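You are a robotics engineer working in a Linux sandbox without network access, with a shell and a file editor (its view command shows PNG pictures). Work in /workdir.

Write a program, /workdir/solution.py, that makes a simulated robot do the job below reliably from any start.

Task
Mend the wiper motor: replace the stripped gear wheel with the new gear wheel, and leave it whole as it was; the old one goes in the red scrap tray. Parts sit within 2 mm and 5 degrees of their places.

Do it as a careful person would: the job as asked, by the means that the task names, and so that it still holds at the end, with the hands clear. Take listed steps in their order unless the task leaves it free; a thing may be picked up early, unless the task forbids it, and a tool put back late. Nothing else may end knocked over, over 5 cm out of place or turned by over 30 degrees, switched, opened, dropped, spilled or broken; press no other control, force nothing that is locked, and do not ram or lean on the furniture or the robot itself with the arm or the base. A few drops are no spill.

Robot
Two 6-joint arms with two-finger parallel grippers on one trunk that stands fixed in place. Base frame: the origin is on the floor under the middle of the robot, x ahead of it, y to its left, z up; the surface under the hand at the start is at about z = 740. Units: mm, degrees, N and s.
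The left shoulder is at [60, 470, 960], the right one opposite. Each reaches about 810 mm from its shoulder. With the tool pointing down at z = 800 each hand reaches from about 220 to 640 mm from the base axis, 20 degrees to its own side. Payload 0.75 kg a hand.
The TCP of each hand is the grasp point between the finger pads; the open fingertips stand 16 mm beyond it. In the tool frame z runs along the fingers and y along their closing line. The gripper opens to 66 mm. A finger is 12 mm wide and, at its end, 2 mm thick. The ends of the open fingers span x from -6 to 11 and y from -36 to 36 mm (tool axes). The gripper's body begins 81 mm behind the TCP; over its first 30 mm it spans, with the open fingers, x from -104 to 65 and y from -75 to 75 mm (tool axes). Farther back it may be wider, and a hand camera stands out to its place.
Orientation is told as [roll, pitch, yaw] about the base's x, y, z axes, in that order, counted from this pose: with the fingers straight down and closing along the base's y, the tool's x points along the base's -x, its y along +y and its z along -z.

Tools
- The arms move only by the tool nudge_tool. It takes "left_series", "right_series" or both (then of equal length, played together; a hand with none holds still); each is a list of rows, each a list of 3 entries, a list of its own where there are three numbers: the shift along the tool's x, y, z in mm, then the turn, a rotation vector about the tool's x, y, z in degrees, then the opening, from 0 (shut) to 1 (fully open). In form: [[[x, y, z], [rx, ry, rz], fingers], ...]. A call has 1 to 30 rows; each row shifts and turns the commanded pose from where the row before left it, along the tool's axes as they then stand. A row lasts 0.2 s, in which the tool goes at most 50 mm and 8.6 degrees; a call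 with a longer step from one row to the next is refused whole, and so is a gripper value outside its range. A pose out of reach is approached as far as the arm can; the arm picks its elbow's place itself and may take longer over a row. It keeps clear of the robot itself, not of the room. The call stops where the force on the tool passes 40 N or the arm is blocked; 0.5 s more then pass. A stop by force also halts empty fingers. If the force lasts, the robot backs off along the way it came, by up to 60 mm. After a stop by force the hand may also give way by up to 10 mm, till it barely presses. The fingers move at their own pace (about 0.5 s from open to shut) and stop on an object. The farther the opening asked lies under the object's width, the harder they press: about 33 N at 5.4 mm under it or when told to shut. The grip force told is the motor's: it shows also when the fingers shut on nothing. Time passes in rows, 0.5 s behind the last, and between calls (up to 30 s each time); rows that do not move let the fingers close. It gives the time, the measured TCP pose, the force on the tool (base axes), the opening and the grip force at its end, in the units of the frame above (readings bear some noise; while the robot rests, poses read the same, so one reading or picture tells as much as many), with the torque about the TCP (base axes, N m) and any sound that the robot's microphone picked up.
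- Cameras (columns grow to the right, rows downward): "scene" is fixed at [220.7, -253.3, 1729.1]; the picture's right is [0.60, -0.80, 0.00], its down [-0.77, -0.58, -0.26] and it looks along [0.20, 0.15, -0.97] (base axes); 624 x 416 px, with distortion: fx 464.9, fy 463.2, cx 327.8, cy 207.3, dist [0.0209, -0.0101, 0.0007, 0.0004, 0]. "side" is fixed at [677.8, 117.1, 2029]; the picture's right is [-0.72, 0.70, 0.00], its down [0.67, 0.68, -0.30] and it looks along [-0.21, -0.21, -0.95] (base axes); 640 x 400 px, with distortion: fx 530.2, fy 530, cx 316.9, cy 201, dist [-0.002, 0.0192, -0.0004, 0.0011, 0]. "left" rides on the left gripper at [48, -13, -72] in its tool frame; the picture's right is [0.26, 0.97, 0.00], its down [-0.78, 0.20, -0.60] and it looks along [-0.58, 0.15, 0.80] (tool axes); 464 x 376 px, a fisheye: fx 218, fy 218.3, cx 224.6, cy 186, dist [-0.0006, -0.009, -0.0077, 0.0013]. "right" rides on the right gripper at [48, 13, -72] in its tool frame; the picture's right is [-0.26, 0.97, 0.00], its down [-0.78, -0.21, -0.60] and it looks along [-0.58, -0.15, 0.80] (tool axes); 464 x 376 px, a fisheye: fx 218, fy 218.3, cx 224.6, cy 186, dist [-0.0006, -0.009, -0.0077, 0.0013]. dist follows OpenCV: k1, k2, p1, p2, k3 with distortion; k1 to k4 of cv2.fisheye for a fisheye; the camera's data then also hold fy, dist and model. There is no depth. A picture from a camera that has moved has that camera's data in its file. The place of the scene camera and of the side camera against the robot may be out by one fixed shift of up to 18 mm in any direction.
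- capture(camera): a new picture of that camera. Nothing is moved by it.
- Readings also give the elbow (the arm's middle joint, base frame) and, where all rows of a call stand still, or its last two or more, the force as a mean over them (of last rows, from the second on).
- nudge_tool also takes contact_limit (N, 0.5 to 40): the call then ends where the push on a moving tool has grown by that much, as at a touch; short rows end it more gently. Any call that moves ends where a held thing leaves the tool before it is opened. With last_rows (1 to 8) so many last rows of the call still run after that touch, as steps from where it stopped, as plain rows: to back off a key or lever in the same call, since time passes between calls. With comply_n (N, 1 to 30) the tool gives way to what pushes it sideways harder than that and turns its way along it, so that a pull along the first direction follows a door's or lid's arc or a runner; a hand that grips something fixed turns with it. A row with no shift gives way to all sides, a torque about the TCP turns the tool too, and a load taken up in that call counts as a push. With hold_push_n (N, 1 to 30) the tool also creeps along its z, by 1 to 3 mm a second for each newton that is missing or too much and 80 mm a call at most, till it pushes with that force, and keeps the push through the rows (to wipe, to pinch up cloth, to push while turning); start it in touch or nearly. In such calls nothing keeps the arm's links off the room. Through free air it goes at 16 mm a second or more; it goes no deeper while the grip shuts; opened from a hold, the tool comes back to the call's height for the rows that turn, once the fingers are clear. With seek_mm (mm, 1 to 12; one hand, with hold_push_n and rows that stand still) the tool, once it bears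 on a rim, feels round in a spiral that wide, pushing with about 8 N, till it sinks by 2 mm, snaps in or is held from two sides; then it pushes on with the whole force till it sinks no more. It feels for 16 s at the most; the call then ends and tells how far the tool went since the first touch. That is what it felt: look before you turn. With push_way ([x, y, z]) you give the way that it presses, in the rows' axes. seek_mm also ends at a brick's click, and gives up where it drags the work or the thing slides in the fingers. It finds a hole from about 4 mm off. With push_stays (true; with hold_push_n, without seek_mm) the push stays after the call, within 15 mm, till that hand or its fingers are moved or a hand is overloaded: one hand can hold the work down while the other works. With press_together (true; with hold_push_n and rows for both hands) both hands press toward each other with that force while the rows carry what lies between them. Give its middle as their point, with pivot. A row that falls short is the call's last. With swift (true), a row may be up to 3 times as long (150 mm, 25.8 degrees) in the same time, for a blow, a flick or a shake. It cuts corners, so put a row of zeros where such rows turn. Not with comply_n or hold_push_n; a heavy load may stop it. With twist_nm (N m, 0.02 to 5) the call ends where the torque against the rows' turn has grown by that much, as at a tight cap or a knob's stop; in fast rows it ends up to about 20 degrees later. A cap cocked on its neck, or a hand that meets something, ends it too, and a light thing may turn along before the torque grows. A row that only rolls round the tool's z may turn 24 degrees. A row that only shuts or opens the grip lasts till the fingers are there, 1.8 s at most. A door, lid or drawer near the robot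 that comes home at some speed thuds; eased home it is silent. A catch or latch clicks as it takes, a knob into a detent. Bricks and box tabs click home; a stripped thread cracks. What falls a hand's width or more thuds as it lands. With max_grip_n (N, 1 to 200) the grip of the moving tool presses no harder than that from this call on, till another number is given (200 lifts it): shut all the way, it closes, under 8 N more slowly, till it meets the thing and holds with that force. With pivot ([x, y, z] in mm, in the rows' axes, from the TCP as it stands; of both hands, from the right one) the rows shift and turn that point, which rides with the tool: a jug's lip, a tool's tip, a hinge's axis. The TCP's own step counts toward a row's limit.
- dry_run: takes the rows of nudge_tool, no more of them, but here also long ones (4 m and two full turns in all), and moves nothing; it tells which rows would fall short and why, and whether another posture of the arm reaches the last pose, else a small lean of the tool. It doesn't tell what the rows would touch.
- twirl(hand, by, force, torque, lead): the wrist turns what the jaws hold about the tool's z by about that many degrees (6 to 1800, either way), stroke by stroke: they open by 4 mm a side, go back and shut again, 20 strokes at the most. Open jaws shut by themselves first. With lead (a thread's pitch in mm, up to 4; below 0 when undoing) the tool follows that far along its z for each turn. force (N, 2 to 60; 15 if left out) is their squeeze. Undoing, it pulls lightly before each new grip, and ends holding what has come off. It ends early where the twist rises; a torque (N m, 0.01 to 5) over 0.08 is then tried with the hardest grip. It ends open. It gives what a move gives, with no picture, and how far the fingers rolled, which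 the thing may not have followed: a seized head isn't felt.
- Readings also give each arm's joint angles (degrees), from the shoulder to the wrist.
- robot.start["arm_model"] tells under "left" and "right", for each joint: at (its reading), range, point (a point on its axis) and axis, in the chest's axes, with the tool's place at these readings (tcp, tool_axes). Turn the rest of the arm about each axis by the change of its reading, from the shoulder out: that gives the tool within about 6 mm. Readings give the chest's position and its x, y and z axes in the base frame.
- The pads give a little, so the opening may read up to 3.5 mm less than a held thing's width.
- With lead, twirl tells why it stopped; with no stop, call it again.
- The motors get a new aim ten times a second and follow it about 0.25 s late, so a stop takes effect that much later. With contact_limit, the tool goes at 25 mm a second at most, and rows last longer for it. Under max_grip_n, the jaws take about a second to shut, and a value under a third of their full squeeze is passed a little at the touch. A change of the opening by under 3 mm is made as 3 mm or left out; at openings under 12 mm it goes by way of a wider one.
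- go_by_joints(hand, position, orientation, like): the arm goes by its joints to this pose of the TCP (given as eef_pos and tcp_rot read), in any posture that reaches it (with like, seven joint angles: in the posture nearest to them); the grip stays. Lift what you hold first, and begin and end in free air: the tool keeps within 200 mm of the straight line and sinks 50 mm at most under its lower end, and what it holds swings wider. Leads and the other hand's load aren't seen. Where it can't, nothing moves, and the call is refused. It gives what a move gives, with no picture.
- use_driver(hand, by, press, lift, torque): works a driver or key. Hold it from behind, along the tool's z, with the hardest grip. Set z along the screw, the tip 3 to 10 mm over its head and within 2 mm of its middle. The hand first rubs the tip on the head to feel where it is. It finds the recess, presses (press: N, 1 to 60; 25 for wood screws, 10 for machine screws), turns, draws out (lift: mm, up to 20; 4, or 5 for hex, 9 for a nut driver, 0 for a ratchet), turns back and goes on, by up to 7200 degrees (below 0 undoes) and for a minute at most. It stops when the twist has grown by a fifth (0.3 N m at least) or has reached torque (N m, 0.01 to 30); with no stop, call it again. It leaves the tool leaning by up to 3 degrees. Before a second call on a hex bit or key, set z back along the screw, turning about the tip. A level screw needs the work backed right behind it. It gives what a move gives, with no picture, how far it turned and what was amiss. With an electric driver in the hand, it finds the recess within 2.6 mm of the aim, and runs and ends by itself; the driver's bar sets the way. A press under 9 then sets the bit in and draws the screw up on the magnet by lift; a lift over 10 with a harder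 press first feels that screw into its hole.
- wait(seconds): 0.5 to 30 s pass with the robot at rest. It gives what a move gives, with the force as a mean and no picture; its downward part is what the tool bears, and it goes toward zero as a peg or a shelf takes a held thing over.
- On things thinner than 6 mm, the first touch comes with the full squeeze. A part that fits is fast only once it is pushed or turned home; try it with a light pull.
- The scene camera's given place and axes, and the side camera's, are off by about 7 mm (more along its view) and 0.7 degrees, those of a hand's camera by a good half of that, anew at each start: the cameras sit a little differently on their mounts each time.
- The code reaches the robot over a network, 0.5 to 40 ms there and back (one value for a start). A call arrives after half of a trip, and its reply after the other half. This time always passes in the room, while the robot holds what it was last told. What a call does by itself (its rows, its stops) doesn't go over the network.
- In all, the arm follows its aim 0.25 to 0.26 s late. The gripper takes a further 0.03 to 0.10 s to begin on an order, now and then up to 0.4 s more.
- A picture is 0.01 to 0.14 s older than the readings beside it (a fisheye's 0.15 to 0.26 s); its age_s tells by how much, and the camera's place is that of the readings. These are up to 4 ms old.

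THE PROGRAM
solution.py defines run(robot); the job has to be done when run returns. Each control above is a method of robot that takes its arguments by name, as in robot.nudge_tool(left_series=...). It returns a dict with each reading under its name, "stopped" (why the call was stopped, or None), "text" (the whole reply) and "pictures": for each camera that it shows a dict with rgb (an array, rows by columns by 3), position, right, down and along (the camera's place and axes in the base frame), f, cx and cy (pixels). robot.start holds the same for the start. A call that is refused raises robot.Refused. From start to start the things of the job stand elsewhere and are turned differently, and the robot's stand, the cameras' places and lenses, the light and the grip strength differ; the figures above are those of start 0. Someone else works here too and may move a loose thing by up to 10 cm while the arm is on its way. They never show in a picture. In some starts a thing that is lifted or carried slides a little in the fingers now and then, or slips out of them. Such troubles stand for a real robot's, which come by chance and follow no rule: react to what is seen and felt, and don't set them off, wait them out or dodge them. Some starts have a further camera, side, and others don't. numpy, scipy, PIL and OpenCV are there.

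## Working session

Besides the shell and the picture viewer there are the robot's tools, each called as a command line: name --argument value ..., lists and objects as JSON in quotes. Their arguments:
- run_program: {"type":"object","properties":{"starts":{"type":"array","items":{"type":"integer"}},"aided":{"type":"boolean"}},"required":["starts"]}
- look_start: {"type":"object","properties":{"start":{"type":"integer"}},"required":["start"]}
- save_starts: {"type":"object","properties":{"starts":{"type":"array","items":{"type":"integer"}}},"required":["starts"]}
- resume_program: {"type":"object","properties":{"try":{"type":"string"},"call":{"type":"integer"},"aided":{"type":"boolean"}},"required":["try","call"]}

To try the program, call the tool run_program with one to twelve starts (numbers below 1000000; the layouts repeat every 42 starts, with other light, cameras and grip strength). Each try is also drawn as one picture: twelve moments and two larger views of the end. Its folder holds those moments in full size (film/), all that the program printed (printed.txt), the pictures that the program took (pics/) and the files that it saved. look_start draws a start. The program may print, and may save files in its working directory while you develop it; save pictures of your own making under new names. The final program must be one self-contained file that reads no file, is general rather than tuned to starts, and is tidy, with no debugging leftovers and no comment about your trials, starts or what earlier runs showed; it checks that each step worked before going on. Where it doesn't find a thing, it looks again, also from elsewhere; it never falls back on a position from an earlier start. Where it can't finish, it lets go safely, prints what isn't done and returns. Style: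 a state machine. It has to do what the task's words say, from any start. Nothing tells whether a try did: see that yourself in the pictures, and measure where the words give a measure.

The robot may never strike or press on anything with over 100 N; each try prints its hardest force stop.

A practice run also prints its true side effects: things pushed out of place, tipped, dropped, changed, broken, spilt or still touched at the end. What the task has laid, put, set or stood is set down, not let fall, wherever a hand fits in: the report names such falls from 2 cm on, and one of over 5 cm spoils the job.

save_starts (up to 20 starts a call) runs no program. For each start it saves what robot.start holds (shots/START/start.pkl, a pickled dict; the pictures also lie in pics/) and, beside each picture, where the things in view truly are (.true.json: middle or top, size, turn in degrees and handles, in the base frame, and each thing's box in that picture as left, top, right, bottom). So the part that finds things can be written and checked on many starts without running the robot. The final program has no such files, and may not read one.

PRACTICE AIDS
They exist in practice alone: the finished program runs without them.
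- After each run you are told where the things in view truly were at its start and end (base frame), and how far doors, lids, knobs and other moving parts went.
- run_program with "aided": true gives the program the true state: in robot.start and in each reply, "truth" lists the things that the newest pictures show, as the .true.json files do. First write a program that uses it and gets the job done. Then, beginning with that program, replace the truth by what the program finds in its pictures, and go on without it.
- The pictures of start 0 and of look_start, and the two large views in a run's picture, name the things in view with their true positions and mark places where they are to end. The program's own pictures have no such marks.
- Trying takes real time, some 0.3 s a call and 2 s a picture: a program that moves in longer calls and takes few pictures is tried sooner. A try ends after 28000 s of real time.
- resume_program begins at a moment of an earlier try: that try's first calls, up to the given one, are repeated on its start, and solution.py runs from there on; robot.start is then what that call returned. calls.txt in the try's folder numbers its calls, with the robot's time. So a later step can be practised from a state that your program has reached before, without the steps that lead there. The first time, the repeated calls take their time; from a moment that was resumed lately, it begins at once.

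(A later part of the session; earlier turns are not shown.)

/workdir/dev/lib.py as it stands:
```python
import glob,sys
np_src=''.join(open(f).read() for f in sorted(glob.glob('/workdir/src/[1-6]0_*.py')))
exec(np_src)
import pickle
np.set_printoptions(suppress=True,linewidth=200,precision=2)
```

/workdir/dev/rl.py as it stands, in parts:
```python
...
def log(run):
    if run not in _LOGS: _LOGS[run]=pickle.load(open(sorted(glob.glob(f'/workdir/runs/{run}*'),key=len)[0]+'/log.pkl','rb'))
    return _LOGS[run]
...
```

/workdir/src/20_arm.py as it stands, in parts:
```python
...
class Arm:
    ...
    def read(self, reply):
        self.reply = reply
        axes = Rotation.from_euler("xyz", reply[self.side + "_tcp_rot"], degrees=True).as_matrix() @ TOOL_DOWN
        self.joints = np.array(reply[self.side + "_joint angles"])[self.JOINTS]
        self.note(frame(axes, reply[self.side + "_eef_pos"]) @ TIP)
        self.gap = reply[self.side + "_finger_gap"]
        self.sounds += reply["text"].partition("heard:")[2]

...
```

```bash
cd /workdir && cat dev/tail.py dev/x_drop.py dev/rl.py dev/ed.py; cat dev/drops.py; ls runs | tail -30; ls runs/023* | head -30
```

```text
# ---- dev logging
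import pickle, traceback, zlib
np.set_printoptions(suppress=True, linewidth=250, precision=1)
LOG, TR = [], []
def _say(*a): TR.append(' '.join(str(x) for x in a))
_NAMES = {'stripped gear wheel': 'stripped gear wheel', 'new gear wheel': 'new gear wheel', 'contact disc': 'contact disc', 'cover': 'gear case cover', 'scrap tray': 'red scrap tray'}
class _Spy:
    def __init__(s, r): s.r = r; s.start = r.start; s.Refused = r.Refused; s.last = None; s.n = 0; s.t = 0
    def __getattr__(s, k):
        def f(**kw):
            s.n += 1
            rep = getattr(s.r, k)(**kw)
            if k == 'capture': s.last = rep
            s.t = rep.get('time', s.t)
            x = [l for l in rep.get('text', '').split('\n') if not l.startswith(('left_', 'right_', 'chest', 'time', 'right joints allow', 'left joints allow')) and k not in ('capture', 'dry_run')]
            if x: _say('   REPLY', s.n, ' | '.join(x)[:260])
            return rep
        return f
def _wrap(cls, name, after):
    old = getattr(cls, name)
    def f(s, *a, **k):
        r = old(s, *a, **k); after(s, r, *a, **k); return r
    setattr(cls, name, f)
_STATE = ['']; _LM = [None]; _MS = []
_fit = fit
def fit(bodies, prior, reaches):
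    r = _fit(bodies, prior, reaches)
    if len(prior) == 12: _LM[0] = '%.2f/%d' % (r.found.sum() / max(50, r.sought.sum()), r.found[1])
    return r
def _match(s, r, thing, *a, **k): _MS.append((thing.name[:3], round(float(r[1]), 2)))
def _look(s, r):
    rep = s.robot.last; p = dict(rep['pictures']['right']); p['rgb'] = cv2.imencode('.png', np.asarray(p['rgb'], np.uint8))[1]
    LOG.append(dict(tag=_STATE[0], pic=p, tip=s.tip, cam=s.camera, read=s.arm.pose, q=s.arm.joints, gap=s.arm.gap, truth=rep.get('truth'), motor=s.motor, load=s.load and s.load.name, hold=s.hold, handle=s.handle and tuple(s.handle), poses={t.name: t.pose for t in s.things}, call=s.robot.n, base=s.base))
    x = ''
    if s.load:
        x = f"{s.load.name[:3]} foot {s.load_in(s.motor)} ax {np.degrees((inverse(s.motor) @ s.load.pose)[:2, 2])} hold {carry(s.hold, s.handle.middle)} {np.degrees(s.hold[:2, 2])}"
    tr = ' '.join(f"{t['name'][:1]}{[int(v) for v in t['centre']]}/{t['tilt']}" for t in rep.get('truth') or [] if t['name'] in ('wiper motor', _NAMES.get(_JOB[0].part and _JOB[0].part.name)))
    _say(len(LOG) - 1, f'c{s.robot.n}', _STATE[0], 'tip', s.tip[:3, 3], 'err', s.error, 'bias', s.arm.bias, 'lm', _LM[0], 'mot', difference(CASE, s.motor), 'F', np.array(s.arm.reply['right_contact_force']), 'g', s.arm.gap, x, _MS[-3:], tr); _MS.clear()
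def _seen(s, r, thing): _say('     ', thing.name, r, sorted(m[1] for m in _MS)[::-1][:4], None if thing.pose is None else (thing.middle(), np.degrees(thing.pose[:2, 2]))); _MS.clear()
def _move(s, r, goal, pace=25, push=None): _say('        miss', difference(goal, s.pose), 'p', pace, 'push', None if push is None else -push[2], 'drift', s.drift.round(2).tolist(), 'heave %.1f' % s.heave)
_wrap(Hand, 'match', _match); _wrap(Hand, 'look', _look); _wrap(Hand, 'find_board', _look)
def _home(s, r, part):
    seat = s.seat_of(part); pose, share = s.hand.match(part, seat, (2, 2, 2, 2, 2, 0.1), (8, 4, 2, 2)); _say('   HOME', part.name, r, round(share, 2), part.middle(pose) - part.middle(seat), round(angle(pose[:3, 2], seat[:3, 2]), 1), s.hand.arm.sounds[-30:].replace('\n', ' '))
_wrap(Job, 'sits_home', _home)
_wrap(Hand, 'follow', _seen); _wrap(Hand, 'recognise', _seen); _wrap(Arm, 'move', _move)
_JOB = [None]; _SEQ = []; MOVES = []
_mv = Arm.move
def _logged(s, goal, pace=25.0, push=None):
    d = dict(side=s.side, q0=s.joints - s.bias, goal=s.solve(goal, s.joints)[0] - s.bias, drift=s.drift.copy(), heave=s.heave, pace=pace, push=push, tag=_STATE[0], c0=s.solve(s.command, s.joints)[0], reach=length((goal[:3, 3] - s.shoulder)[:2]), way=difference(s.pose, goal))
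    _mv(s, goal, pace, push)
    d.update(q1=s.joints - s.bias, miss=difference(goal, s.pose), c1=s.solve(s.command, s.joints)[0], F=s.reply[s.side + '_contact_force']); MOVES.append(d)
Arm.move = _logged
def _state(name):
    old = getattr(Job, name)
    def f(s):
        _STATE[0] = name; _say('==', name, s.part and s.part.name, 't', s.robot.t)
        if name not in ('plan', 'grasp', 'draw_out', 'pick_up', 'push_home', 'let_go', 'check', 'line_up', 'make_room', 'find_motor', 'find_things'): _SEQ.append(f"{name[:4]}:{s.part.name[:3] if s.part else ''}")
        return old(s)
    setattr(Job, name, f)
for _n in 'make_room find_motor find_things plan approach grasp draw_out pick_up park scrap line_up insert push_home let_go check recover withdraw give_up lower'.split():
    if hasattr(Job, _n): _state(_n)
def run(robot):
    try:
        _JOB[0] = Job(_Spy(robot)); _JOB[0].run()
    except Exception:
        print(traceback.format_exc()[-900:])
    finally:
        print(' '.join(_SEQ), 'looks', len(LOG))
        pickle.dump(LOG, open('log.pkl', 'wb')); pickle.dump(MOVES, open('moves.pkl', 'wb')); open('trace.txt', 'w').write('\n'.join(TR) + '\n')
# fault injection: lets go of the load somewhere along a carry
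import os, time
_rng = np.random.default_rng(int(time.time() * 1000) % 2**31); _LEFT = dict(DROPS) if 'DROPS' in globals() else {'cover': 2, 'contact disc': 2, 'stripped gear wheel': 1, 'new gear wheel': 2}
_send = Arm.send
def _dropping(s, poses):
    J = _JOB[0]; H = J and J.hand
    if H and H.load and s is H.arm and _LEFT.get(H.load.name) and len(poses) > 6 and not H.load.seated:
        far = length(difference(s.told, poses[-1])[:2]) > 40
        if _rng.random() < (0.6 if far else 0.08) and (_STATE[0] != 'park' or _LEFT[H.load.name] > 1 or _rng.random() < 0.3):
            _LEFT[H.load.name] -= 1; k = int(_rng.integers(1, len(poses) - 3))
            _send(s, poses[:k]); s.opening = (s.gap + 14) / 66; _send(s, poses[k:k + 2])
            _say('   DROP', H.load.name, H.tip[:3, 3]); raise Stopped(f'drop {H.load.name[:3]} {_STATE[0]} {H.tip[:3, 3].round()}')
    _send(s, poses)
Arm.send = _dropping
exec(open('/workdir/dev/lib.py').read())
_START=pickle.load(open('/workdir/shots/0/start.pkl','rb'))
class _R: start=_START; Refused=KeyError
_LOGS={}
def log(run):
    if run not in _LOGS: _LOGS[run]=pickle.load(open(sorted(glob.glob(f'/workdir/runs/{run}*'),key=len)[0]+'/log.pkl','rb'))
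    return _LOGS[run]
def restore(run,i):
    e=log(run)[i]; J=Job(_R); H=J.hand; p=dict(e['pic']); p['rgb']=cv2.imdecode(p['rgb'],1)
    H.base=e['base']; H.arm.pose=e['read']; H.arm.gap=e['gap']; H.error=difference(H.base@H.arm.pose,e['tip']); H.camera=e['cam']; H.motor=e['motor']
    P=H.picture=Picture(p); P.raw=p['rgb']; P.pose=H.tip@H.camera; P.hidden|=P.shape(H.tip,finger_pieces(H.arm.gap),2)
    for t in H.things:
        t.pose=e['poses'][t.name]
        if t.name==e['load']: H.load=t
    H.hold=e['hold']; H.handle=Handle(*e['handle']) if e.get('handle') else H.load and H.load.handle()
    return J,H,e
def overlay(H,items,crop=(130,50,330,250),sc=4,gamma=0.75,text=''):
    P=H.picture; x0,y0,x1,y1=crop
    im=(255*(P.raw[y0:y1,x0:x1,::-1]/255.)**gamma).astype(np.uint8); im=cv2.resize(im,None,fx=sc,fy=sc,interpolation=cv2.INTER_CUBIC)
    for pose,edges,col in items:
        for ed in edges:
            for u,v in P.pixels(carry(inverse(P.pose)@pose,ed.points)):
                cv2.circle(im,(int(((u-x0+.5)*sc-.5)*8),int(((v-y0+.5)*sc-.5)*8)),11,col,-1,cv2.LINE_AA,3)
    cv2.putText(im,text,(4,16),0,0.55,(255,0,255),2)
    return im
def eye_in(H,pose): return carry(inverse(pose),H.picture.pose[:3,3])
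def grid(ims,cols,out='/workdir/dev/a.png'):
    ims=list(ims)
    while len(ims)%cols: ims.append(ims[0]*0)
    cv2.imwrite(out,np.vstack([np.hstack(ims[k:k+cols]) for k in range(0,len(ims),cols)]))
def sub(path, old, new):
    s=open(path).read(); assert s.count(old)==1,(path,old,s.count(old)); open(path,'w').write(s.replace(old,new))
def between(path,a,b,new):
    s=open(path).read(); i=s.index(a); j=s.index(b,i) if b else len(s); open(path,'w').write(s[:i]+new+s[j:])
G,A,P,T,H,J=['/workdir/src/'+n for n in '10_geometry.py 20_arm.py 30_picture.py 40_things.py 50_hand.py 60_job.py'.split()]
exec(open('/workdir/dev/rl.py').read())
import re
NAMES={'stripped gear wheel':'old','new gear wheel':'new','contact disc':'disc','cover':'cover'}
def cases(pattern):
    for d in sorted(glob.glob(f'/workdir/runs/{pattern}*')):
        run=d.split('/')[-1]; n=-1
        try: T=open(d+'/trace.txt').read().split('\n')
        except Exception: continue
        for l in T:
            if m:=re.match(r'(\d+) c\d+',l): n=int(m[1])
            if m:=re.match(r'== recover (.*) t ',l):
                if n+2<len(log(run+'/'[:0])): yield run,n+1,m[1]
def truth(e,name):
    T={t['name']:t for t in e['truth'] or []}; t=T.get(name.replace('cover','gear case cover')); b=T.get('yellow work board')
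    if t and b: return np.array(t['centre'])-[b['centre'][0]-25,b['centre'][1]+19,0],t['tilt']
    return (np.array(t['centre']) if t else None),t and t['tilt']
if __name__=='__main__':
    ims=[]
    for pat in sys.argv[1].split(','):
        for run,i,name in cases(pat):
            J,H,e=restore(run,i+int(sys.argv[3]) if len(sys.argv)>3 else i); print(run,i,name,*truth(e,name))
            ims.append(overlay(H,[],crop=(70,0,390,260),sc=1.4,text=f'{run[9:]}:{i} {name[:4]}'))
    grid(ims,int(sys.argv[2]))
019_start11
019_start25
019_start37
019_start8
019_start9
020_start12
020_start13
020_start14
020_start25
020_start37
020_start8
021_start15
021_start16
021_start17
021_start19
021_start20
021_start21
021_start22
021_start23
021_start24
021_start26
021_start27
021_start28
022_start15
023_start15
023_start26
023_start27
023_start29
023_start30
023_start34
runs/023_start15:
calls.txt
film
film.png
log.pkl
moves.pkl
pics
printed.txt
solution.py
trace.txt

runs/023_start26:
calls.txt
film
film.png
log.pkl
moves.pkl
pics
printed.txt
solution.py
trace.txt

runs/023_start27:
calls.txt
film
film.png
log.pkl
moves.pkl
pics
printed.txt
```

```bash
cd /workdir && cat dev/lib.py; python3 - <<'E'
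exec(open('/workdir/dev/rl.py').read())
for r,i in (('023_start30',-3),('023_start27',-3)):
    L=log(r); print(len(L))
    for t in L[i]['truth']: print(t)
E
cat runs/021_start20/printed.txt; grep -n "==" runs/021_start20/trace.txt | head -50; df -h /workdir | tail -1
```

```text
import glob,sys
np_src=''.join(open(f).read() for f in sorted(glob.glob('/workdir/src/[1-6]0_*.py')))
exec(np_src)
import pickle
np.set_printoptions(suppress=True,linewidth=200,precision=2)
45
{'name': 'new gear wheel', 'centre': [327.0, -272.0, 779.0], 'size': [59.0, 59.0, 54.0], 'yaw': -20.0, 'tilt': 0, 'foot_top_z': [752.0, 806.0]}
{'name': 'contact disc', 'centre': [426.0, -42.0, 801.0], 'size': [48.0, 48.0, 13.0], 'yaw': -90.0, 'tilt': 1, 'foot_top_z': [794.0, 807.0]}
{'name': 'gear case cover', 'centre': [399.0, -83.0, 786.0], 'size': [72.0, 72.0, 21.0], 'yaw': -74.0, 'tilt': 62, 'foot_top_z': [738.0, 834.0]}
{'name': 'stripped gear wheel', 'centre': [426.0, -41.0, 783.0], 'size': [59.0, 59.0, 54.0], 'yaw': -90.0, 'tilt': 1, 'foot_top_z': [756.0, 811.0]}
{'name': 'scrap', 'top': [507.0, -265.0, 756.0], 'size': [114.0, 104.0], 'yaw': -90.0}
{'name': 'wiper motor', 'centre': [441.0, -87.0, 778.0], 'size': [179.0, 108.0, 53.0], 'yaw': -90.0, 'tilt': 1, 'foot_top_z': [750.0, 806.0]}
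{'name': 'yellow work board', 'centre': [452.0, -60.0, 761.0], 'size': [550.0, 300.0, 42.0], 'yaw': -90.0, 'tilt': 0, 'foot_top_z': [740.0, 782.0]}
{'name': 'red scrap tray', 'centre': [507.0, -265.0, 767.0], 'size': [120.0, 110.0, 30.0], 'yaw': -90.0, 'tilt': 0, 'foot_top_z': [752.0, 782.0]}
{'name': 'wiper motor leaflet', 'centre': [812.0, -58.0, 873.0], 'size': [420.0, 193.0, 265.0], 'yaw': -95.0, 'tilt': 0, 'foot_top_z': [740.0, 1005.0]}
214
{'name': 'new gear wheel', 'centre': [402.0, -84.0, 778.0], 'size': [59.0, 59.0, 54.0], 'yaw': -24.0, 'tilt': 143, 'foot_top_z': [733.0, 824.0]}
{'name': 'contact disc', 'centre': [339.0, 34.0, 758.0], 'size': [48.0, 48.0, 13.0], 'yaw': -79.0, 'tilt': 0, 'foot_top_z': [752.0, 765.0]}
{'name': 'gear case cover', 'centre': [341.0, -77.0, 762.0], 'size': [72.0, 72.0, 21.0], 'yaw': -92.0, 'tilt': 0, 'foot_top_z': [752.0, 773.0]}
{'name': 'stripped gear wheel', 'centre': [507.0, -215.0, 783.0], 'size': [59.0, 59.0, 54.0], 'yaw': -108.0, 'tilt': 0, 'foot_top_z': [756.0, 810.0]}
{'name': 'scrap', 'top': [507.0, -215.0, 756.0], 'size': [114.0, 104.0], 'yaw': -90.0}
{'name': 'wiper motor', 'centre': [442.0, -37.0, 778.0], 'size': [179.0, 108.0, 53.0], 'yaw': -90.0, 'tilt': 1, 'foot_top_z': [750.0, 806.0]}
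{'name': 'yellow work board', 'centre': [452.0, -10.0, 761.0], 'size': [550.0, 300.0, 42.0], 'yaw': -90.0, 'tilt': 0, 'foot_top_z': [740.0, 782.0]}
{'name': 'red scrap tray', 'centre': [507.0, -215.0, 767.0], 'size': [120.0, 110.0, 30.0], 'yaw': -90.0, 'tilt': 0, 'foot_top_z': [752.0, 782.0]}
{'name': 'wiper motor leaflet', 'centre': [768.0, 15.0, 873.0], 'size': [420.0, 193.0, 265.0], 'yaw': -81.0, 'tilt': 0, 'foot_top_z': [740.0, 1005.0]}
cannot go on (OutOfReach): [-87.  18. 751.]
not done: the new gear wheel is not in its place; the contact disc is not in its place; the cover is not in its place
appr:cov park:cov appr:con park:con appr:str scra:str appr:new give:new with:new looks 48
1:== make_room None t 0
3:== find_motor None t 3.8
10:== find_things None t 13.3
23:== plan None t 29.4
24:== approach cover t 29.4
27:== grasp cover t 34.9
35:== draw_out cover t 42.8
40:== park cover t 45.3
48:== let_go cover t 56.7
51:== check cover t 62.5
56:== plan cover t 66.9
57:== approach contact disc t 66.9
60:== grasp contact disc t 71.3
68:== draw_out contact disc t 79.2
76:== park contact disc t 86.8
84:== let_go contact disc t 103.4
87:== check contact disc t 109.2
92:== plan contact disc t 113.8
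93:== approach stripped gear wheel t 113.8
96:== grasp stripped gear wheel t 118.3
102:== draw_out stripped gear wheel t 124.4
112:== scrap stripped gear wheel t 135.1
126:== let_go stripped gear wheel t 151.1
129:== check stripped gear wheel t 156.8
134:== plan stripped gear wheel t 160.6
135:== approach new gear wheel t 160.6
139:== give_up new gear wheel t 166.0
140:== withdraw new gear wheel t 166.0
/dev/vda        252G  4.4G   77G   6% /
```

```bash
cd /workdir && sed -n '10,23p;135,141p' runs/021_start20/trace.txt | grep -v miss | cut -c1-330; tail -8 runs/021_start20/calls.txt | cut -c1-150; python3 - <<'E'
exec(open('/workdir/dev/rl.py').read())
L=log('021_start20')
for i,e in enumerate(L):
    for t in e['truth']:
        if t['name'].startswith('new'): print(i,e['tag'],t['centre'],t['tilt'],t['yaw'],end=' | ')
E
```

```text
== find_things None t 13.3
3 c11 find_things tip [-97.6 -21.8 846.2] err [ 0.3  0.1  0.2  0.   0.1 -0. ] bias [ 0.  -0.1 -0.1  0.5 -0.7 -1.4] lm 0.91/68 mot [-0.2  0.3 -0.   0.1 -0.  -0.1] F [-0.8 -4.2  0.4] g 66.1  [] w[442, -37, 778]/1
4 c13 find_things tip [-108.8   50.7  841.9] err [ 0.3 -0.1  0.   0.   0.1  0. ] bias [ 0.  -0.1 -0.1  0.6 -0.7 -1.5] lm 0.97/64 mot [-0.2  0.3 -0.   0.1 -0.  -0. ] F [-1.2 -3.   0.2] g 66.1  [('new', 0.07), ('new', 0.23), ('new', 0.23)] w[442, -37, 778]/1
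      new gear wheel True [0.9, 0.9, 0.86, 0.85] (array([-78.9,  36. , 776.2]), array([13.4, 31.5]))
5 c15 find_things tip [-110.7 -129.   952.8] err [ 0.   0.1  0.7 -0.1 -0.1  0. ] bias [ 0.  -0.1 -0.1  0.5 -0.6 -1.5] lm 0.79/61 mot [-0.2  0.4 -0.   0.1 -0.  -0. ] F [-0.6  1.1  0.1] g 66.1  [] w[442, -37, 778]/1
6 c17 find_things tip [  76.9 -241.1  861.7] err [ 0.1  1.3  0.1 -0.2  0.4  0.1] bias [ 0.  -0.1 -0.1  0.5 -0.6 -1.5] lm 0.72/9 mot [-0.2  0.4 -0.   0.1 -0.  -0. ] F [-1.1 -0.6  0.4] g 66.1  [] w[442, -37, 778]/1
7 c19 find_things tip [  63.1 -193.   859.5] err [ 1.   1.2  0.1 -0.1  0.2  0.1] bias [ 0.  -0.1 -0.1  0.5 -0.6 -1.5] lm 0.70/22 mot [-0.2  0.4 -0.   0.1 -0.  -0. ] F [-3.2 -2.9  0.2] g 66.1  [('scr', 0.21), ('scr', 0.06), ('scr', 0.99)] w[442, -37, 778]/1
      scrap tray True [0.81, 0.81, 0.81, 0.81] (array([  79.7, -224.4,  767. ]), array([ 0., -0.]))
== plan None t 29.4
== approach new gear wheel t 160.6
47 c115 approach tip [-76.5  33.9 838.6] err [ 0.2 -0.4  0.2 -0.1  0.1 -0.1] bias [ 0.  -0.  -0.1  0.7 -0.7 -1.5] lm 0.92/100 mot [-0.6  0.2  0.1 -0.   0.3  0.2] F [-3.7 -4.9 -0.8] g 35.7  [] n[351, 48, 778]/143 w[442, -37, 778]/1
      new gear wheel True [0.86] (array([-78.4,  36.3, 777. ]), array([14.1, 31.6]))
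== give_up new gear wheel t 166.0
== withdraw new gear wheel t 166.0
109 156.8 s nudge_tool
110 158.4 s nudge_tool
111 160.6 s nudge_tool
112 160.6 s capture
113 161.8 s nudge_tool
114 166.0 s nudge_tool
115 166.0 s capture
116 169.9 s nudge_tool
0 find_motor [321.0, -9.0, 779.0] 0 66.0 | 1 find_motor [321.0, -9.0, 779.0] 0 66.0 | 2 find_motor [321.0, -9.0, 779.0] 0 66.0 | 3 find_things [351.0, 48.0, 778.0] 143 -122.0 | 4 find_things [351.0, 48.0, 778.0] 143 -122.0 | 5 find_things [351.0, 48.0, 778.0] 143 -122.0 | 6 find_things [351.0, 48.0, 778.0] 143 -122.0 | 7 find_things [351.0, 48.0, 778.0] 143 -122.0 | 8 approach [351.0, 48.0, 778.0] 143 -122.0 | 9 grasp [351.0, 48.0, 778.0] 143 -122.0 | 10 grasp [351.0, 48.0, 778.0] 143 -122.0 | 11 grasp [351.0, 48.0, 778.0] 143 -122.0 | 12 grasp [351.0, 48.0, 778.0] 143 -121.0 | 13 draw_out [351.0, 48.0, 778.0] 143 -121.0 | 14 draw_out [351.0, 48.0, 778.0] 143 -121.0 | 15 park [351.0, 48.0, 778.0] 143 -121.0 | 16 park [351.0, 48.0, 778.0] 143 -121.0 | 17 park [351.0, 48.0, 778.0] 143 -121.0 | 18 check [351.0, 48.0, 778.0] 143 -121.0 | 19 approach [351.0, 48.0, 778.0] 143 -121.0 | 20 grasp [351.0, 48.0, 778.0] 143 -121.0 | 21 grasp [351.0, 48.0, 778.0] 143 -121.0 | 22 grasp [351.0, 48.0, 778.0] 143 -121.0 | 23 grasp [351.0, 48.0, 778.0] 143 -121.0 | 24 draw_out [351.0, 48.0, 778.0] 143 -121.0 | 25 draw_out [351.0, 48.0, 778.0] 143 -121.0 | 26 draw_out [351.0, 48.0, 778.0] 143 -121.0 | 27 draw_out [351.0, 48.0, 778.0] 143 -121.0 | 28 park [351.0, 48.0, 778.0] 143 -121.0 | 29 park [351.0, 48.0, 778.0] 143 -121.0 | 30 park [351.0, 48.0, 778.0] 143 -121.0 | 31 check [351.0, 48.0, 778.0] 143 -121.0 | 32 approach [351.0, 48.0, 778.0] 143 -121.0 | 33 grasp [351.0, 48.0, 778.0] 143 -121.0 | 34 grasp [351.0, 48.0, 778.0] 143 -121.0 | 35 grasp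 [351.0, 48.0, 778.0] 143 -121.0 | 36 draw_out [351.0, 48.0, 778.0] 143 -121.0 | 37 draw_out [351.0, 48.0, 778.0] 143 -121.0 | 38 draw_out [351.0, 48.0, 778.0] 143 -121.0 | 39 draw_out [351.0, 48.0, 778.0] 143 -121.0 | 40 draw_out [351.0, 48.0, 778.0] 143 -121.0 | 41 scrap [351.0, 48.0, 778.0] 143 -121.0 | 42 scrap [351.0, 48.0, 778.0] 143 -121.0 | 43 scrap [351.0, 48.0, 778.0] 143 -121.0 | 44 scrap [351.0, 48.0, 778.0] 143 -121.0 | 45 scrap [351.0, 48.0, 778.0] 143 -121.0 | 46 check [351.0, 48.0, 778.0] 143 -121.0 | 47 approach [351.0, 48.0, 778.0] 143 -121.0 | 
```

```bash
cd /workdir && for d in runs/0{0,1,2}*; do [ -f $d/trace.txt ] && case $d in *023_*) ;; *) grep -H -B3 -A0 "== recover" $d/trace.txt | grep -i "left\|slip\|REPLY" | cut -c1-200;; esac; done; grep -l "143" runs/*/trace.txt; for d in runs/0*; do grep -H "has left\|slipped\|left the" $d/printed.txt | cut -c1-170; done | grep -v 023_
```

```text
runs/008_start0/trace.txt-   REPLY 107 nudge_tool time: 134.6 | left_eef_pos: [252.1, 331.4, 1048.1] | left_tcp_rot: [-0.4, 0.2, -0.2] | left_contact_force: [0.3, -0.6, 1.1] | left_wrist_torque: [0.03
runs/015_start6/trace.txt-   REPLY 187 stopped in row 7 (right hand): the held thing left the tool; the commanded pose is now the measured one
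runs/016_start9/trace.txt-   REPLY 66  1.0]] | heard: pop | stopped in row 2 (right hand): the held thing left the tool; the commanded pose is now the measured one
runs/019_start10/trace.txt-   REPLY 35 stopped in row 8 (right hand): the held thing left the tool; the commanded pose is now the measured one
runs/020_start8/trace.txt-   REPLY 235 stopped in row 11 (right hand): the held thing left the tool; the commanded pose is now the measured one
runs/021_start16/trace.txt-   REPLY 45 heard: pop | stops so far: 1 | stopped in row 11 (right hand): the arm was blocked; the commanded pose is now the measured one
runs/021_start17/trace.txt-   REPLY 99 stopped in row 8 (right hand): the held thing left the tool; the commanded pose is now the measured one
runs/021_start19/trace.txt-   REPLY 152 stopped in row 8 (right hand): the held thing left the tool; the commanded pose is now the measured one
runs/021_start24/trace.txt-   REPLY 98 stopped in row 7 (right hand): the held thing left the tool; the commanded pose is now the measured one
runs/008_start0/trace.txt
runs/013_start1/trace.txt
runs/013_start3/trace.txt
runs/014_start0/trace.txt
runs/014_start1/trace.txt
runs/014_start3/trace.txt
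runs/014_start4/trace.txt
runs/015_start1/trace.txt
runs/015_start2/trace.txt
runs/015_start6/trace.txt
runs/015_start7/trace.txt
runs/015_start9/trace.txt
runs/016_start7/trace.txt
runs/019_start10/trace.txt
runs/019_start11/trace.txt
runs/019_start9/trace.txt
runs/020_start12/trace.txt
runs/020_start13/trace.txt
runs/020_start37/trace.txt
runs/020_start8/trace.txt
runs/021_start16/trace.txt
runs/021_start17/trace.txt
runs/021_start19/trace.txt
runs/021_start20/trace.txt
runs/021_start23/trace.txt
runs/021_start24/trace.txt
runs/021_start27/trace.txt
runs/021_start28/trace.txt
runs/023_start27/trace.txt
runs/023_start29/trace.txt
runs/023_start34/trace.txt
runs/008_start0/printed.txt:stopped: stopped in row 7 (right hand): the held thing left the tool; the commanded pose is now the measured one
runs/015_start6/printed.txt:stopped: stopped in row 7 (right hand): the held thing left the tool; the commanded pose is now the measured one
runs/016_start9/printed.txt:stopped: stopped in row 2 (right hand): the held thing left the tool; the commanded pose is now the measured one
runs/019_start10/printed.txt:stopped: stopped in row 8 (right hand): the held thing left the tool; the commanded pose is now the measured one
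runs/020_start8/printed.txt:stopped: stopped in row 11 (right hand): the held thing left the tool; the commanded pose is now the measured one
runs/021_start17/printed.txt:stopped: stopped in row 8 (right hand): the held thing left the tool; the commanded pose is now the measured one
runs/021_start19/printed.txt:stopped: stopped in row 8 (right hand): the held thing left the tool; the commanded pose is now the measured one
runs/021_start24/printed.txt:stopped: stopped in row 7 (right hand): the held thing left the tool; the commanded pose is now the measured one
```

```bash
cd /workdir && for r in 008_start0 015_start6 016_start9 019_start10 020_start8 021_start17 021_start19 021_start24; do echo "--- $r"; n=$(grep -n "held thing left" runs/$r/trace.txt | head -1 | cut -d: -f1); [ -z "$n" ] && continue; head -$n runs/$r/trace.txt | grep "==" | tail -1; head -$n runs/$r/trace.txt | grep " tip " | tail -1 | sed 's/err.*F/F/' | cut -c1-200; tail -n +$n runs/$r/trace.txt | grep " tip " | head -2 | sed 's/err.*F/F/' | cut -c1-200; done; grep -l "n\[[^]]*\]/143" runs/*/trace.txt
```

```text
--- 008_start0
== lift stripped gear wheel t 105.6
46 c106 lift tip [  0.9  -0.2 823.1] F [-8.  -8.3 -1.6] g 18.3 str foot [-14.8  -6.3  -3.4] ax [ 4.9 -0.2] hold [ 9.9  3.2 -5.4] [-24.4 -23.2] [('str', 0.38), ('str', 0.72)] str[443, -31, 799]/9 wip[4
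47 c112 check tip [ -4.8  -8.5 870.4] F [-3.3 -2.4  0.4] g 35.9  [] str[443, -30, 783]/1 wip[456, -77, 778]/1
48 c114 check tip [-102.7 -133.   962.1] F [-0.8 -1.7  0.2] g 35.9  [] str[443, -30, 783]/1 wip[456, -77, 778]/1
--- 015_start6
== pick_up contact disc t 229.4
82 c186 grasp tip [-70.  -67.5 759.7] F [-1.5 -2.5  0.8] g 25.4  [] c[354, -112, 759]/0 w[441, -87, 778]/1
83 c192 check tip [-72.6 -70.6 825.7] F [-2.  -2.3 -0.1] g 43.7  [] c[354, -112, 758]/0 w[441, -87, 778]/1
84 c194 check tip [-94.1 -51.2 827.5] F [-1.5 -2.1  0.7] g 43.7  [('con', 0.86), ('con', 0.86), ('con', 0.0)] c[354, -112, 758]/0 w[441, -87, 778]/1
--- 016_start9
== grasp cover t 84.2
28 c65 grasp tip [-13.8 -23.8 781.2] F [ -5.9 -10.   -0.5] g 55.8  [] g[382, 12, 805]/1 w[396, -34, 778]/1
29 c69 find_motor tip [-33.9 196.7 951.2] F [0.8 1.7 2. ] g 0.0  [] g[396, 24, 805]/1 w[410, -22, 778]/1
--- 019_start10
== park cover t 40.4
14 c34 park tip [-45.9 104.1 837.2] F [-2.7 -6.3 -0.5] g 36.9 cov foot [-46.5 103.8  39.5] ax [-0.6  1. ] hold [0.7 0.1 0.1] [-14.9   0.1] [('cov', 1.0)] g[281, 62, 833]/0 w[342, -87, 778]/1
15 c41 check tip [-46.2 110.1 855.4] F [-0.5  0.7  0.7] g 55.2  [] g[282, 66, 762]/0 w[342, -87, 778]/1
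16 c43 check tip [-11.5  96.2 837.3] F [-3.8 -9.6 -0.5] g 55.2  [('cov', 0.0), ('cov', 0.0), ('cov', 0.0)] g[282, 66, 762]/0 w[342, -87, 778]/1
--- 020_start8
== line_up cover t 296.0
102 c234 pick_up tip [-76.  -88.2 777.4] F [-1.7 -2.7 -0.2] g 36.9 cov foot [-76.2 -92.5 -16.4] ax [0.1 1.5] hold [ 1.3  0.2 -2.6] [-15.9  -0.2] [('cov', 0.87)] g[299, -82, 775]/0 w[392, -36, 778]/1
103 c240 check tip [-79.5 -90.7 908.9] F [-2.8 -5.9 -0.2] g 54.7  [] g[299, -83, 762]/0 w[392, -36, 778]/1
104 c242 check tip [ -48.4 -110.1  836.8] F [-1.4 -1.1  0.6] g 54.7  [('cov', 1.0), ('cov', 0.0), ('cov', 0.0)] g[299, -83, 762]/0 w[392, -36, 778]/1
--- 021_start17
== draw_out stripped gear wheel t 116.5
41 c98 draw_out tip [  0.3  -0.3 828.1] F [ 0.9  1.3 -0.8] g 16.6 str foot [-0.1 -0.4  0.9] ax [0.1 0.2] hold [ 0.3 -0.   0.3] [-15.1   0.2] [] s[378, 9, 811]/3 w[391, -37, 778]/1
42 c103 check tip [ -2.1  -6.7 856.7] F [1.7 0.8 0.2] g 36.1  [] s[377, 9, 783]/1 w[391, -37, 778]/1
43 c106 approach tip [ -1.7  -4.2 832.1] F [ 0.1 -0.8  1.2] g 36.1  [('str', 1.0), ('str', 1.0)] s[377, 9, 783]/1 w[391, -37, 778]/1
--- 021_start19
== line_up new gear wheel t 206.7
63 c150 pick_up tip [-84.4 -84.7 808.1] F [ 0.7  0.  -0.5] g 16.7 new foot [-83.6 -84.9 -17.2] ax [-1.4  0.7] hold [ 0.4  0.1 -0.7] [-13.6   0.1] [('new', 0.79)] n[342, -76, 792]/1 w[441, -37, 778]/1
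64 c157 check tip [ -1.    0.  930.8] F [2.4 3.9 1.1] g 36.0  [] n[420, 6, 804]/46 w[441, -37, 778]/1
65 c159 check tip [  2.6  18.7 851.1] F [-5.5 -8.2 -0.4] g 36.0  [] n[420, 6, 804]/46 w[441, -37, 778]/1
--- 021_start24
== scrap stripped gear wheel t 130.3
41 c97 draw_out tip [  0.3  -0.8 833.6] F [-2.2 -2.1 -0.1] g 16.6 str foot [0.5 0.6 6.3] ax [-0.7 -1.2] hold [ 0.  -0.1  0.4] [-13.3   0.1] [('str', 0.93)] s[377, 8, 816]/1 w[391, -37, 778]/1
42 c103 check tip [  82.2 -223.5  866.6] F [1.5 0.4 1.2] g 36.0  [] s[377, 9, 783]/1 w[391, -37, 778]/1
43 c105 check tip [ -2.3  -0.9 921.9] F [-0.8 -1.5 -0.3] g 36.0  [] s[377, 9, 783]/1 w[391, -37, 778]/1
runs/015_start7/trace.txt
runs/021_start20/trace.txt
runs/023_start27/trace.txt
```

```bash
cd /workdir && cat dev/t_rec.py; grep -n "143" runs/015_start7/trace.txt | head -3 | sed 's/err.*F/F/' | cut -c1-220; grep -n "==" runs/015_start7/trace.txt | head -40 | tr '\n' ' '; sed -n 1,14p runs/021_start20/calls.txt
```

```text
exec(open('/workdir/dev/rl.py').read())
np.set_printoptions(precision=0,sign=' ',floatmode='fixed')
import time
def rec(run,i,j,attr):
    Jb,Hd,e=restore(run,i); t=getattr(Jb,attr); t.pose=None; H2=restore(run,j)[1]
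    def view(*a): Hd.picture=H2.picture; return True
    Hd.visit=view; ms=[]; m0=Hd.match
    def m(*a,**k):
        r=m0(*a,**k)
        if len(k.get('views',[]))==2: ms.append(r)
        return r
    Hd.match=m; t0=time.time(); ok=Hd.recognise(t)
    def d(p): a=p[:3,2]; return f"{t.middle(p)} t{angle(a,UP):.0f} az{np.degrees(np.arctan2(a[1],a[0])) if attr!='tray' else np.degrees(np.arctan2(p[1,0],p[0,0])):.0f}"
    ms.sort(key=lambda r:-r[1]); other=[r for r in ms if angle(r[0][:3,2],ms[0][0][:3,2])>12]
    print(run[4:],i,j,ok,'%.0fs'%(time.time()-t0),*([f'{ms[0][1]:.2f}',d(ms[0][0])] if ms else []),*(['| 2nd',f'{other[0][1]:.2f}',d(other[0][0])] if other else []))
if __name__=='__main__':
    for a in [('015_start7',74,75),('015_start7',76,77),('015_start7',69,75),('015_start9',6,7),('015_start9',66,67),('015_start9',68,69),('015_start9',7,6),('015_start18',4,5),('015_start1',3,4),('015_start2',3,4),('015_start2',4,5)]: rec(*a,'new')
    rec('015_start18',7,8,'tray'); rec('015_start18',1,8,'tray')
170:64 c143 scrap tip [  82.5 -223.8  871. ] F [ 0.1  0.7 -1.3] g 16.7 str foot [  82.8 -223.1   46.1] ax [-1.3 -0.4] hold [ 0.1 -0.1  0.7] [-10.9   0. ] [('str', 0.93)] s[509, -266, 853]/0 w[441, -87, 778]/1
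190:69 c158 approach tip [ -64.1 -149.7  846.1] F [ 0.9  1.5 -0.2] g 35.6  [] n[371, -187, 778]/143 w[441, -87, 778]/1
193:70 c160 approach tip [ -47.8 -167.6  826.3] F [-4.1 -0.3  1. ] g 35.6  [] n[371, -187, 778]/143 w[441, -87, 778]/1
1:== make_room None t 0 3:== find_motor None t 3.8 10:== find_things None t 12.4 62:== plan None t 76.6 63:== approach cover t 76.6 66:== grasp cover t 81.2 76:== draw_out cover t 90.5 85:== park cover t 98.5 93:== let_go cover t 109.0 96:== check cover t 114.7 101:== plan cover t 118.9 102:== approach contact disc t 118.9 105:== grasp contact disc t 123.0 115:== draw_out contact disc t 132.1 123:== park contact disc t 140.0 131:== let_go contact disc t 150.6 134:== check contact disc t 156.3 139:== plan contact disc t 160.6 140:== approach stripped gear wheel t 160.6 143:== grasp stripped gear wheel t 164.4 151:== draw_out stripped gear wheel t 172.2 167:== scrap stripped gear wheel t 190.2 179:== let_go stripped gear wheel t 203.6 182:== check stripped gear wheel t 210.2 187:== plan stripped gear wheel t 214.2 188:== approach new gear wheel t 214.2 194:== grasp new gear wheel t 221.5 206:== plan new gear wheel t 230.6 207:== approach new gear wheel t 230.6 260:== grasp new gear wheel t 298.2 263:== plan new gear wheel t 300.8 264:== approach new gear wheel t 300.8 293:== grasp new gear wheel t 337.1 296:== plan new gear wheel t 339.9 297:== approach new gear wheel t 339.9 326:== grasp new gear wheel t 374.7 329:== plan new gear wheel t 377.5 330:== approach new gear wheel t 377.5 369:== grasp new gear wheel t 424.5 372:== plan new gear wheel t 427.1 1 3.8 s nudge_tool
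2 4.9 s nudge_tool
3 8.3 s nudge_tool
4 8.3 s capture
5 8.3 s capture
6 10.6 s nudge_tool
7 10.6 s capture
8 13.3 s nudge_tool
9 13.3 s capture
10 16.0 s nudge_tool
11 16.0 s capture
12 19.3 s nudge_tool
13 19.3 s capture
14 23.3 s nudge_tool
```

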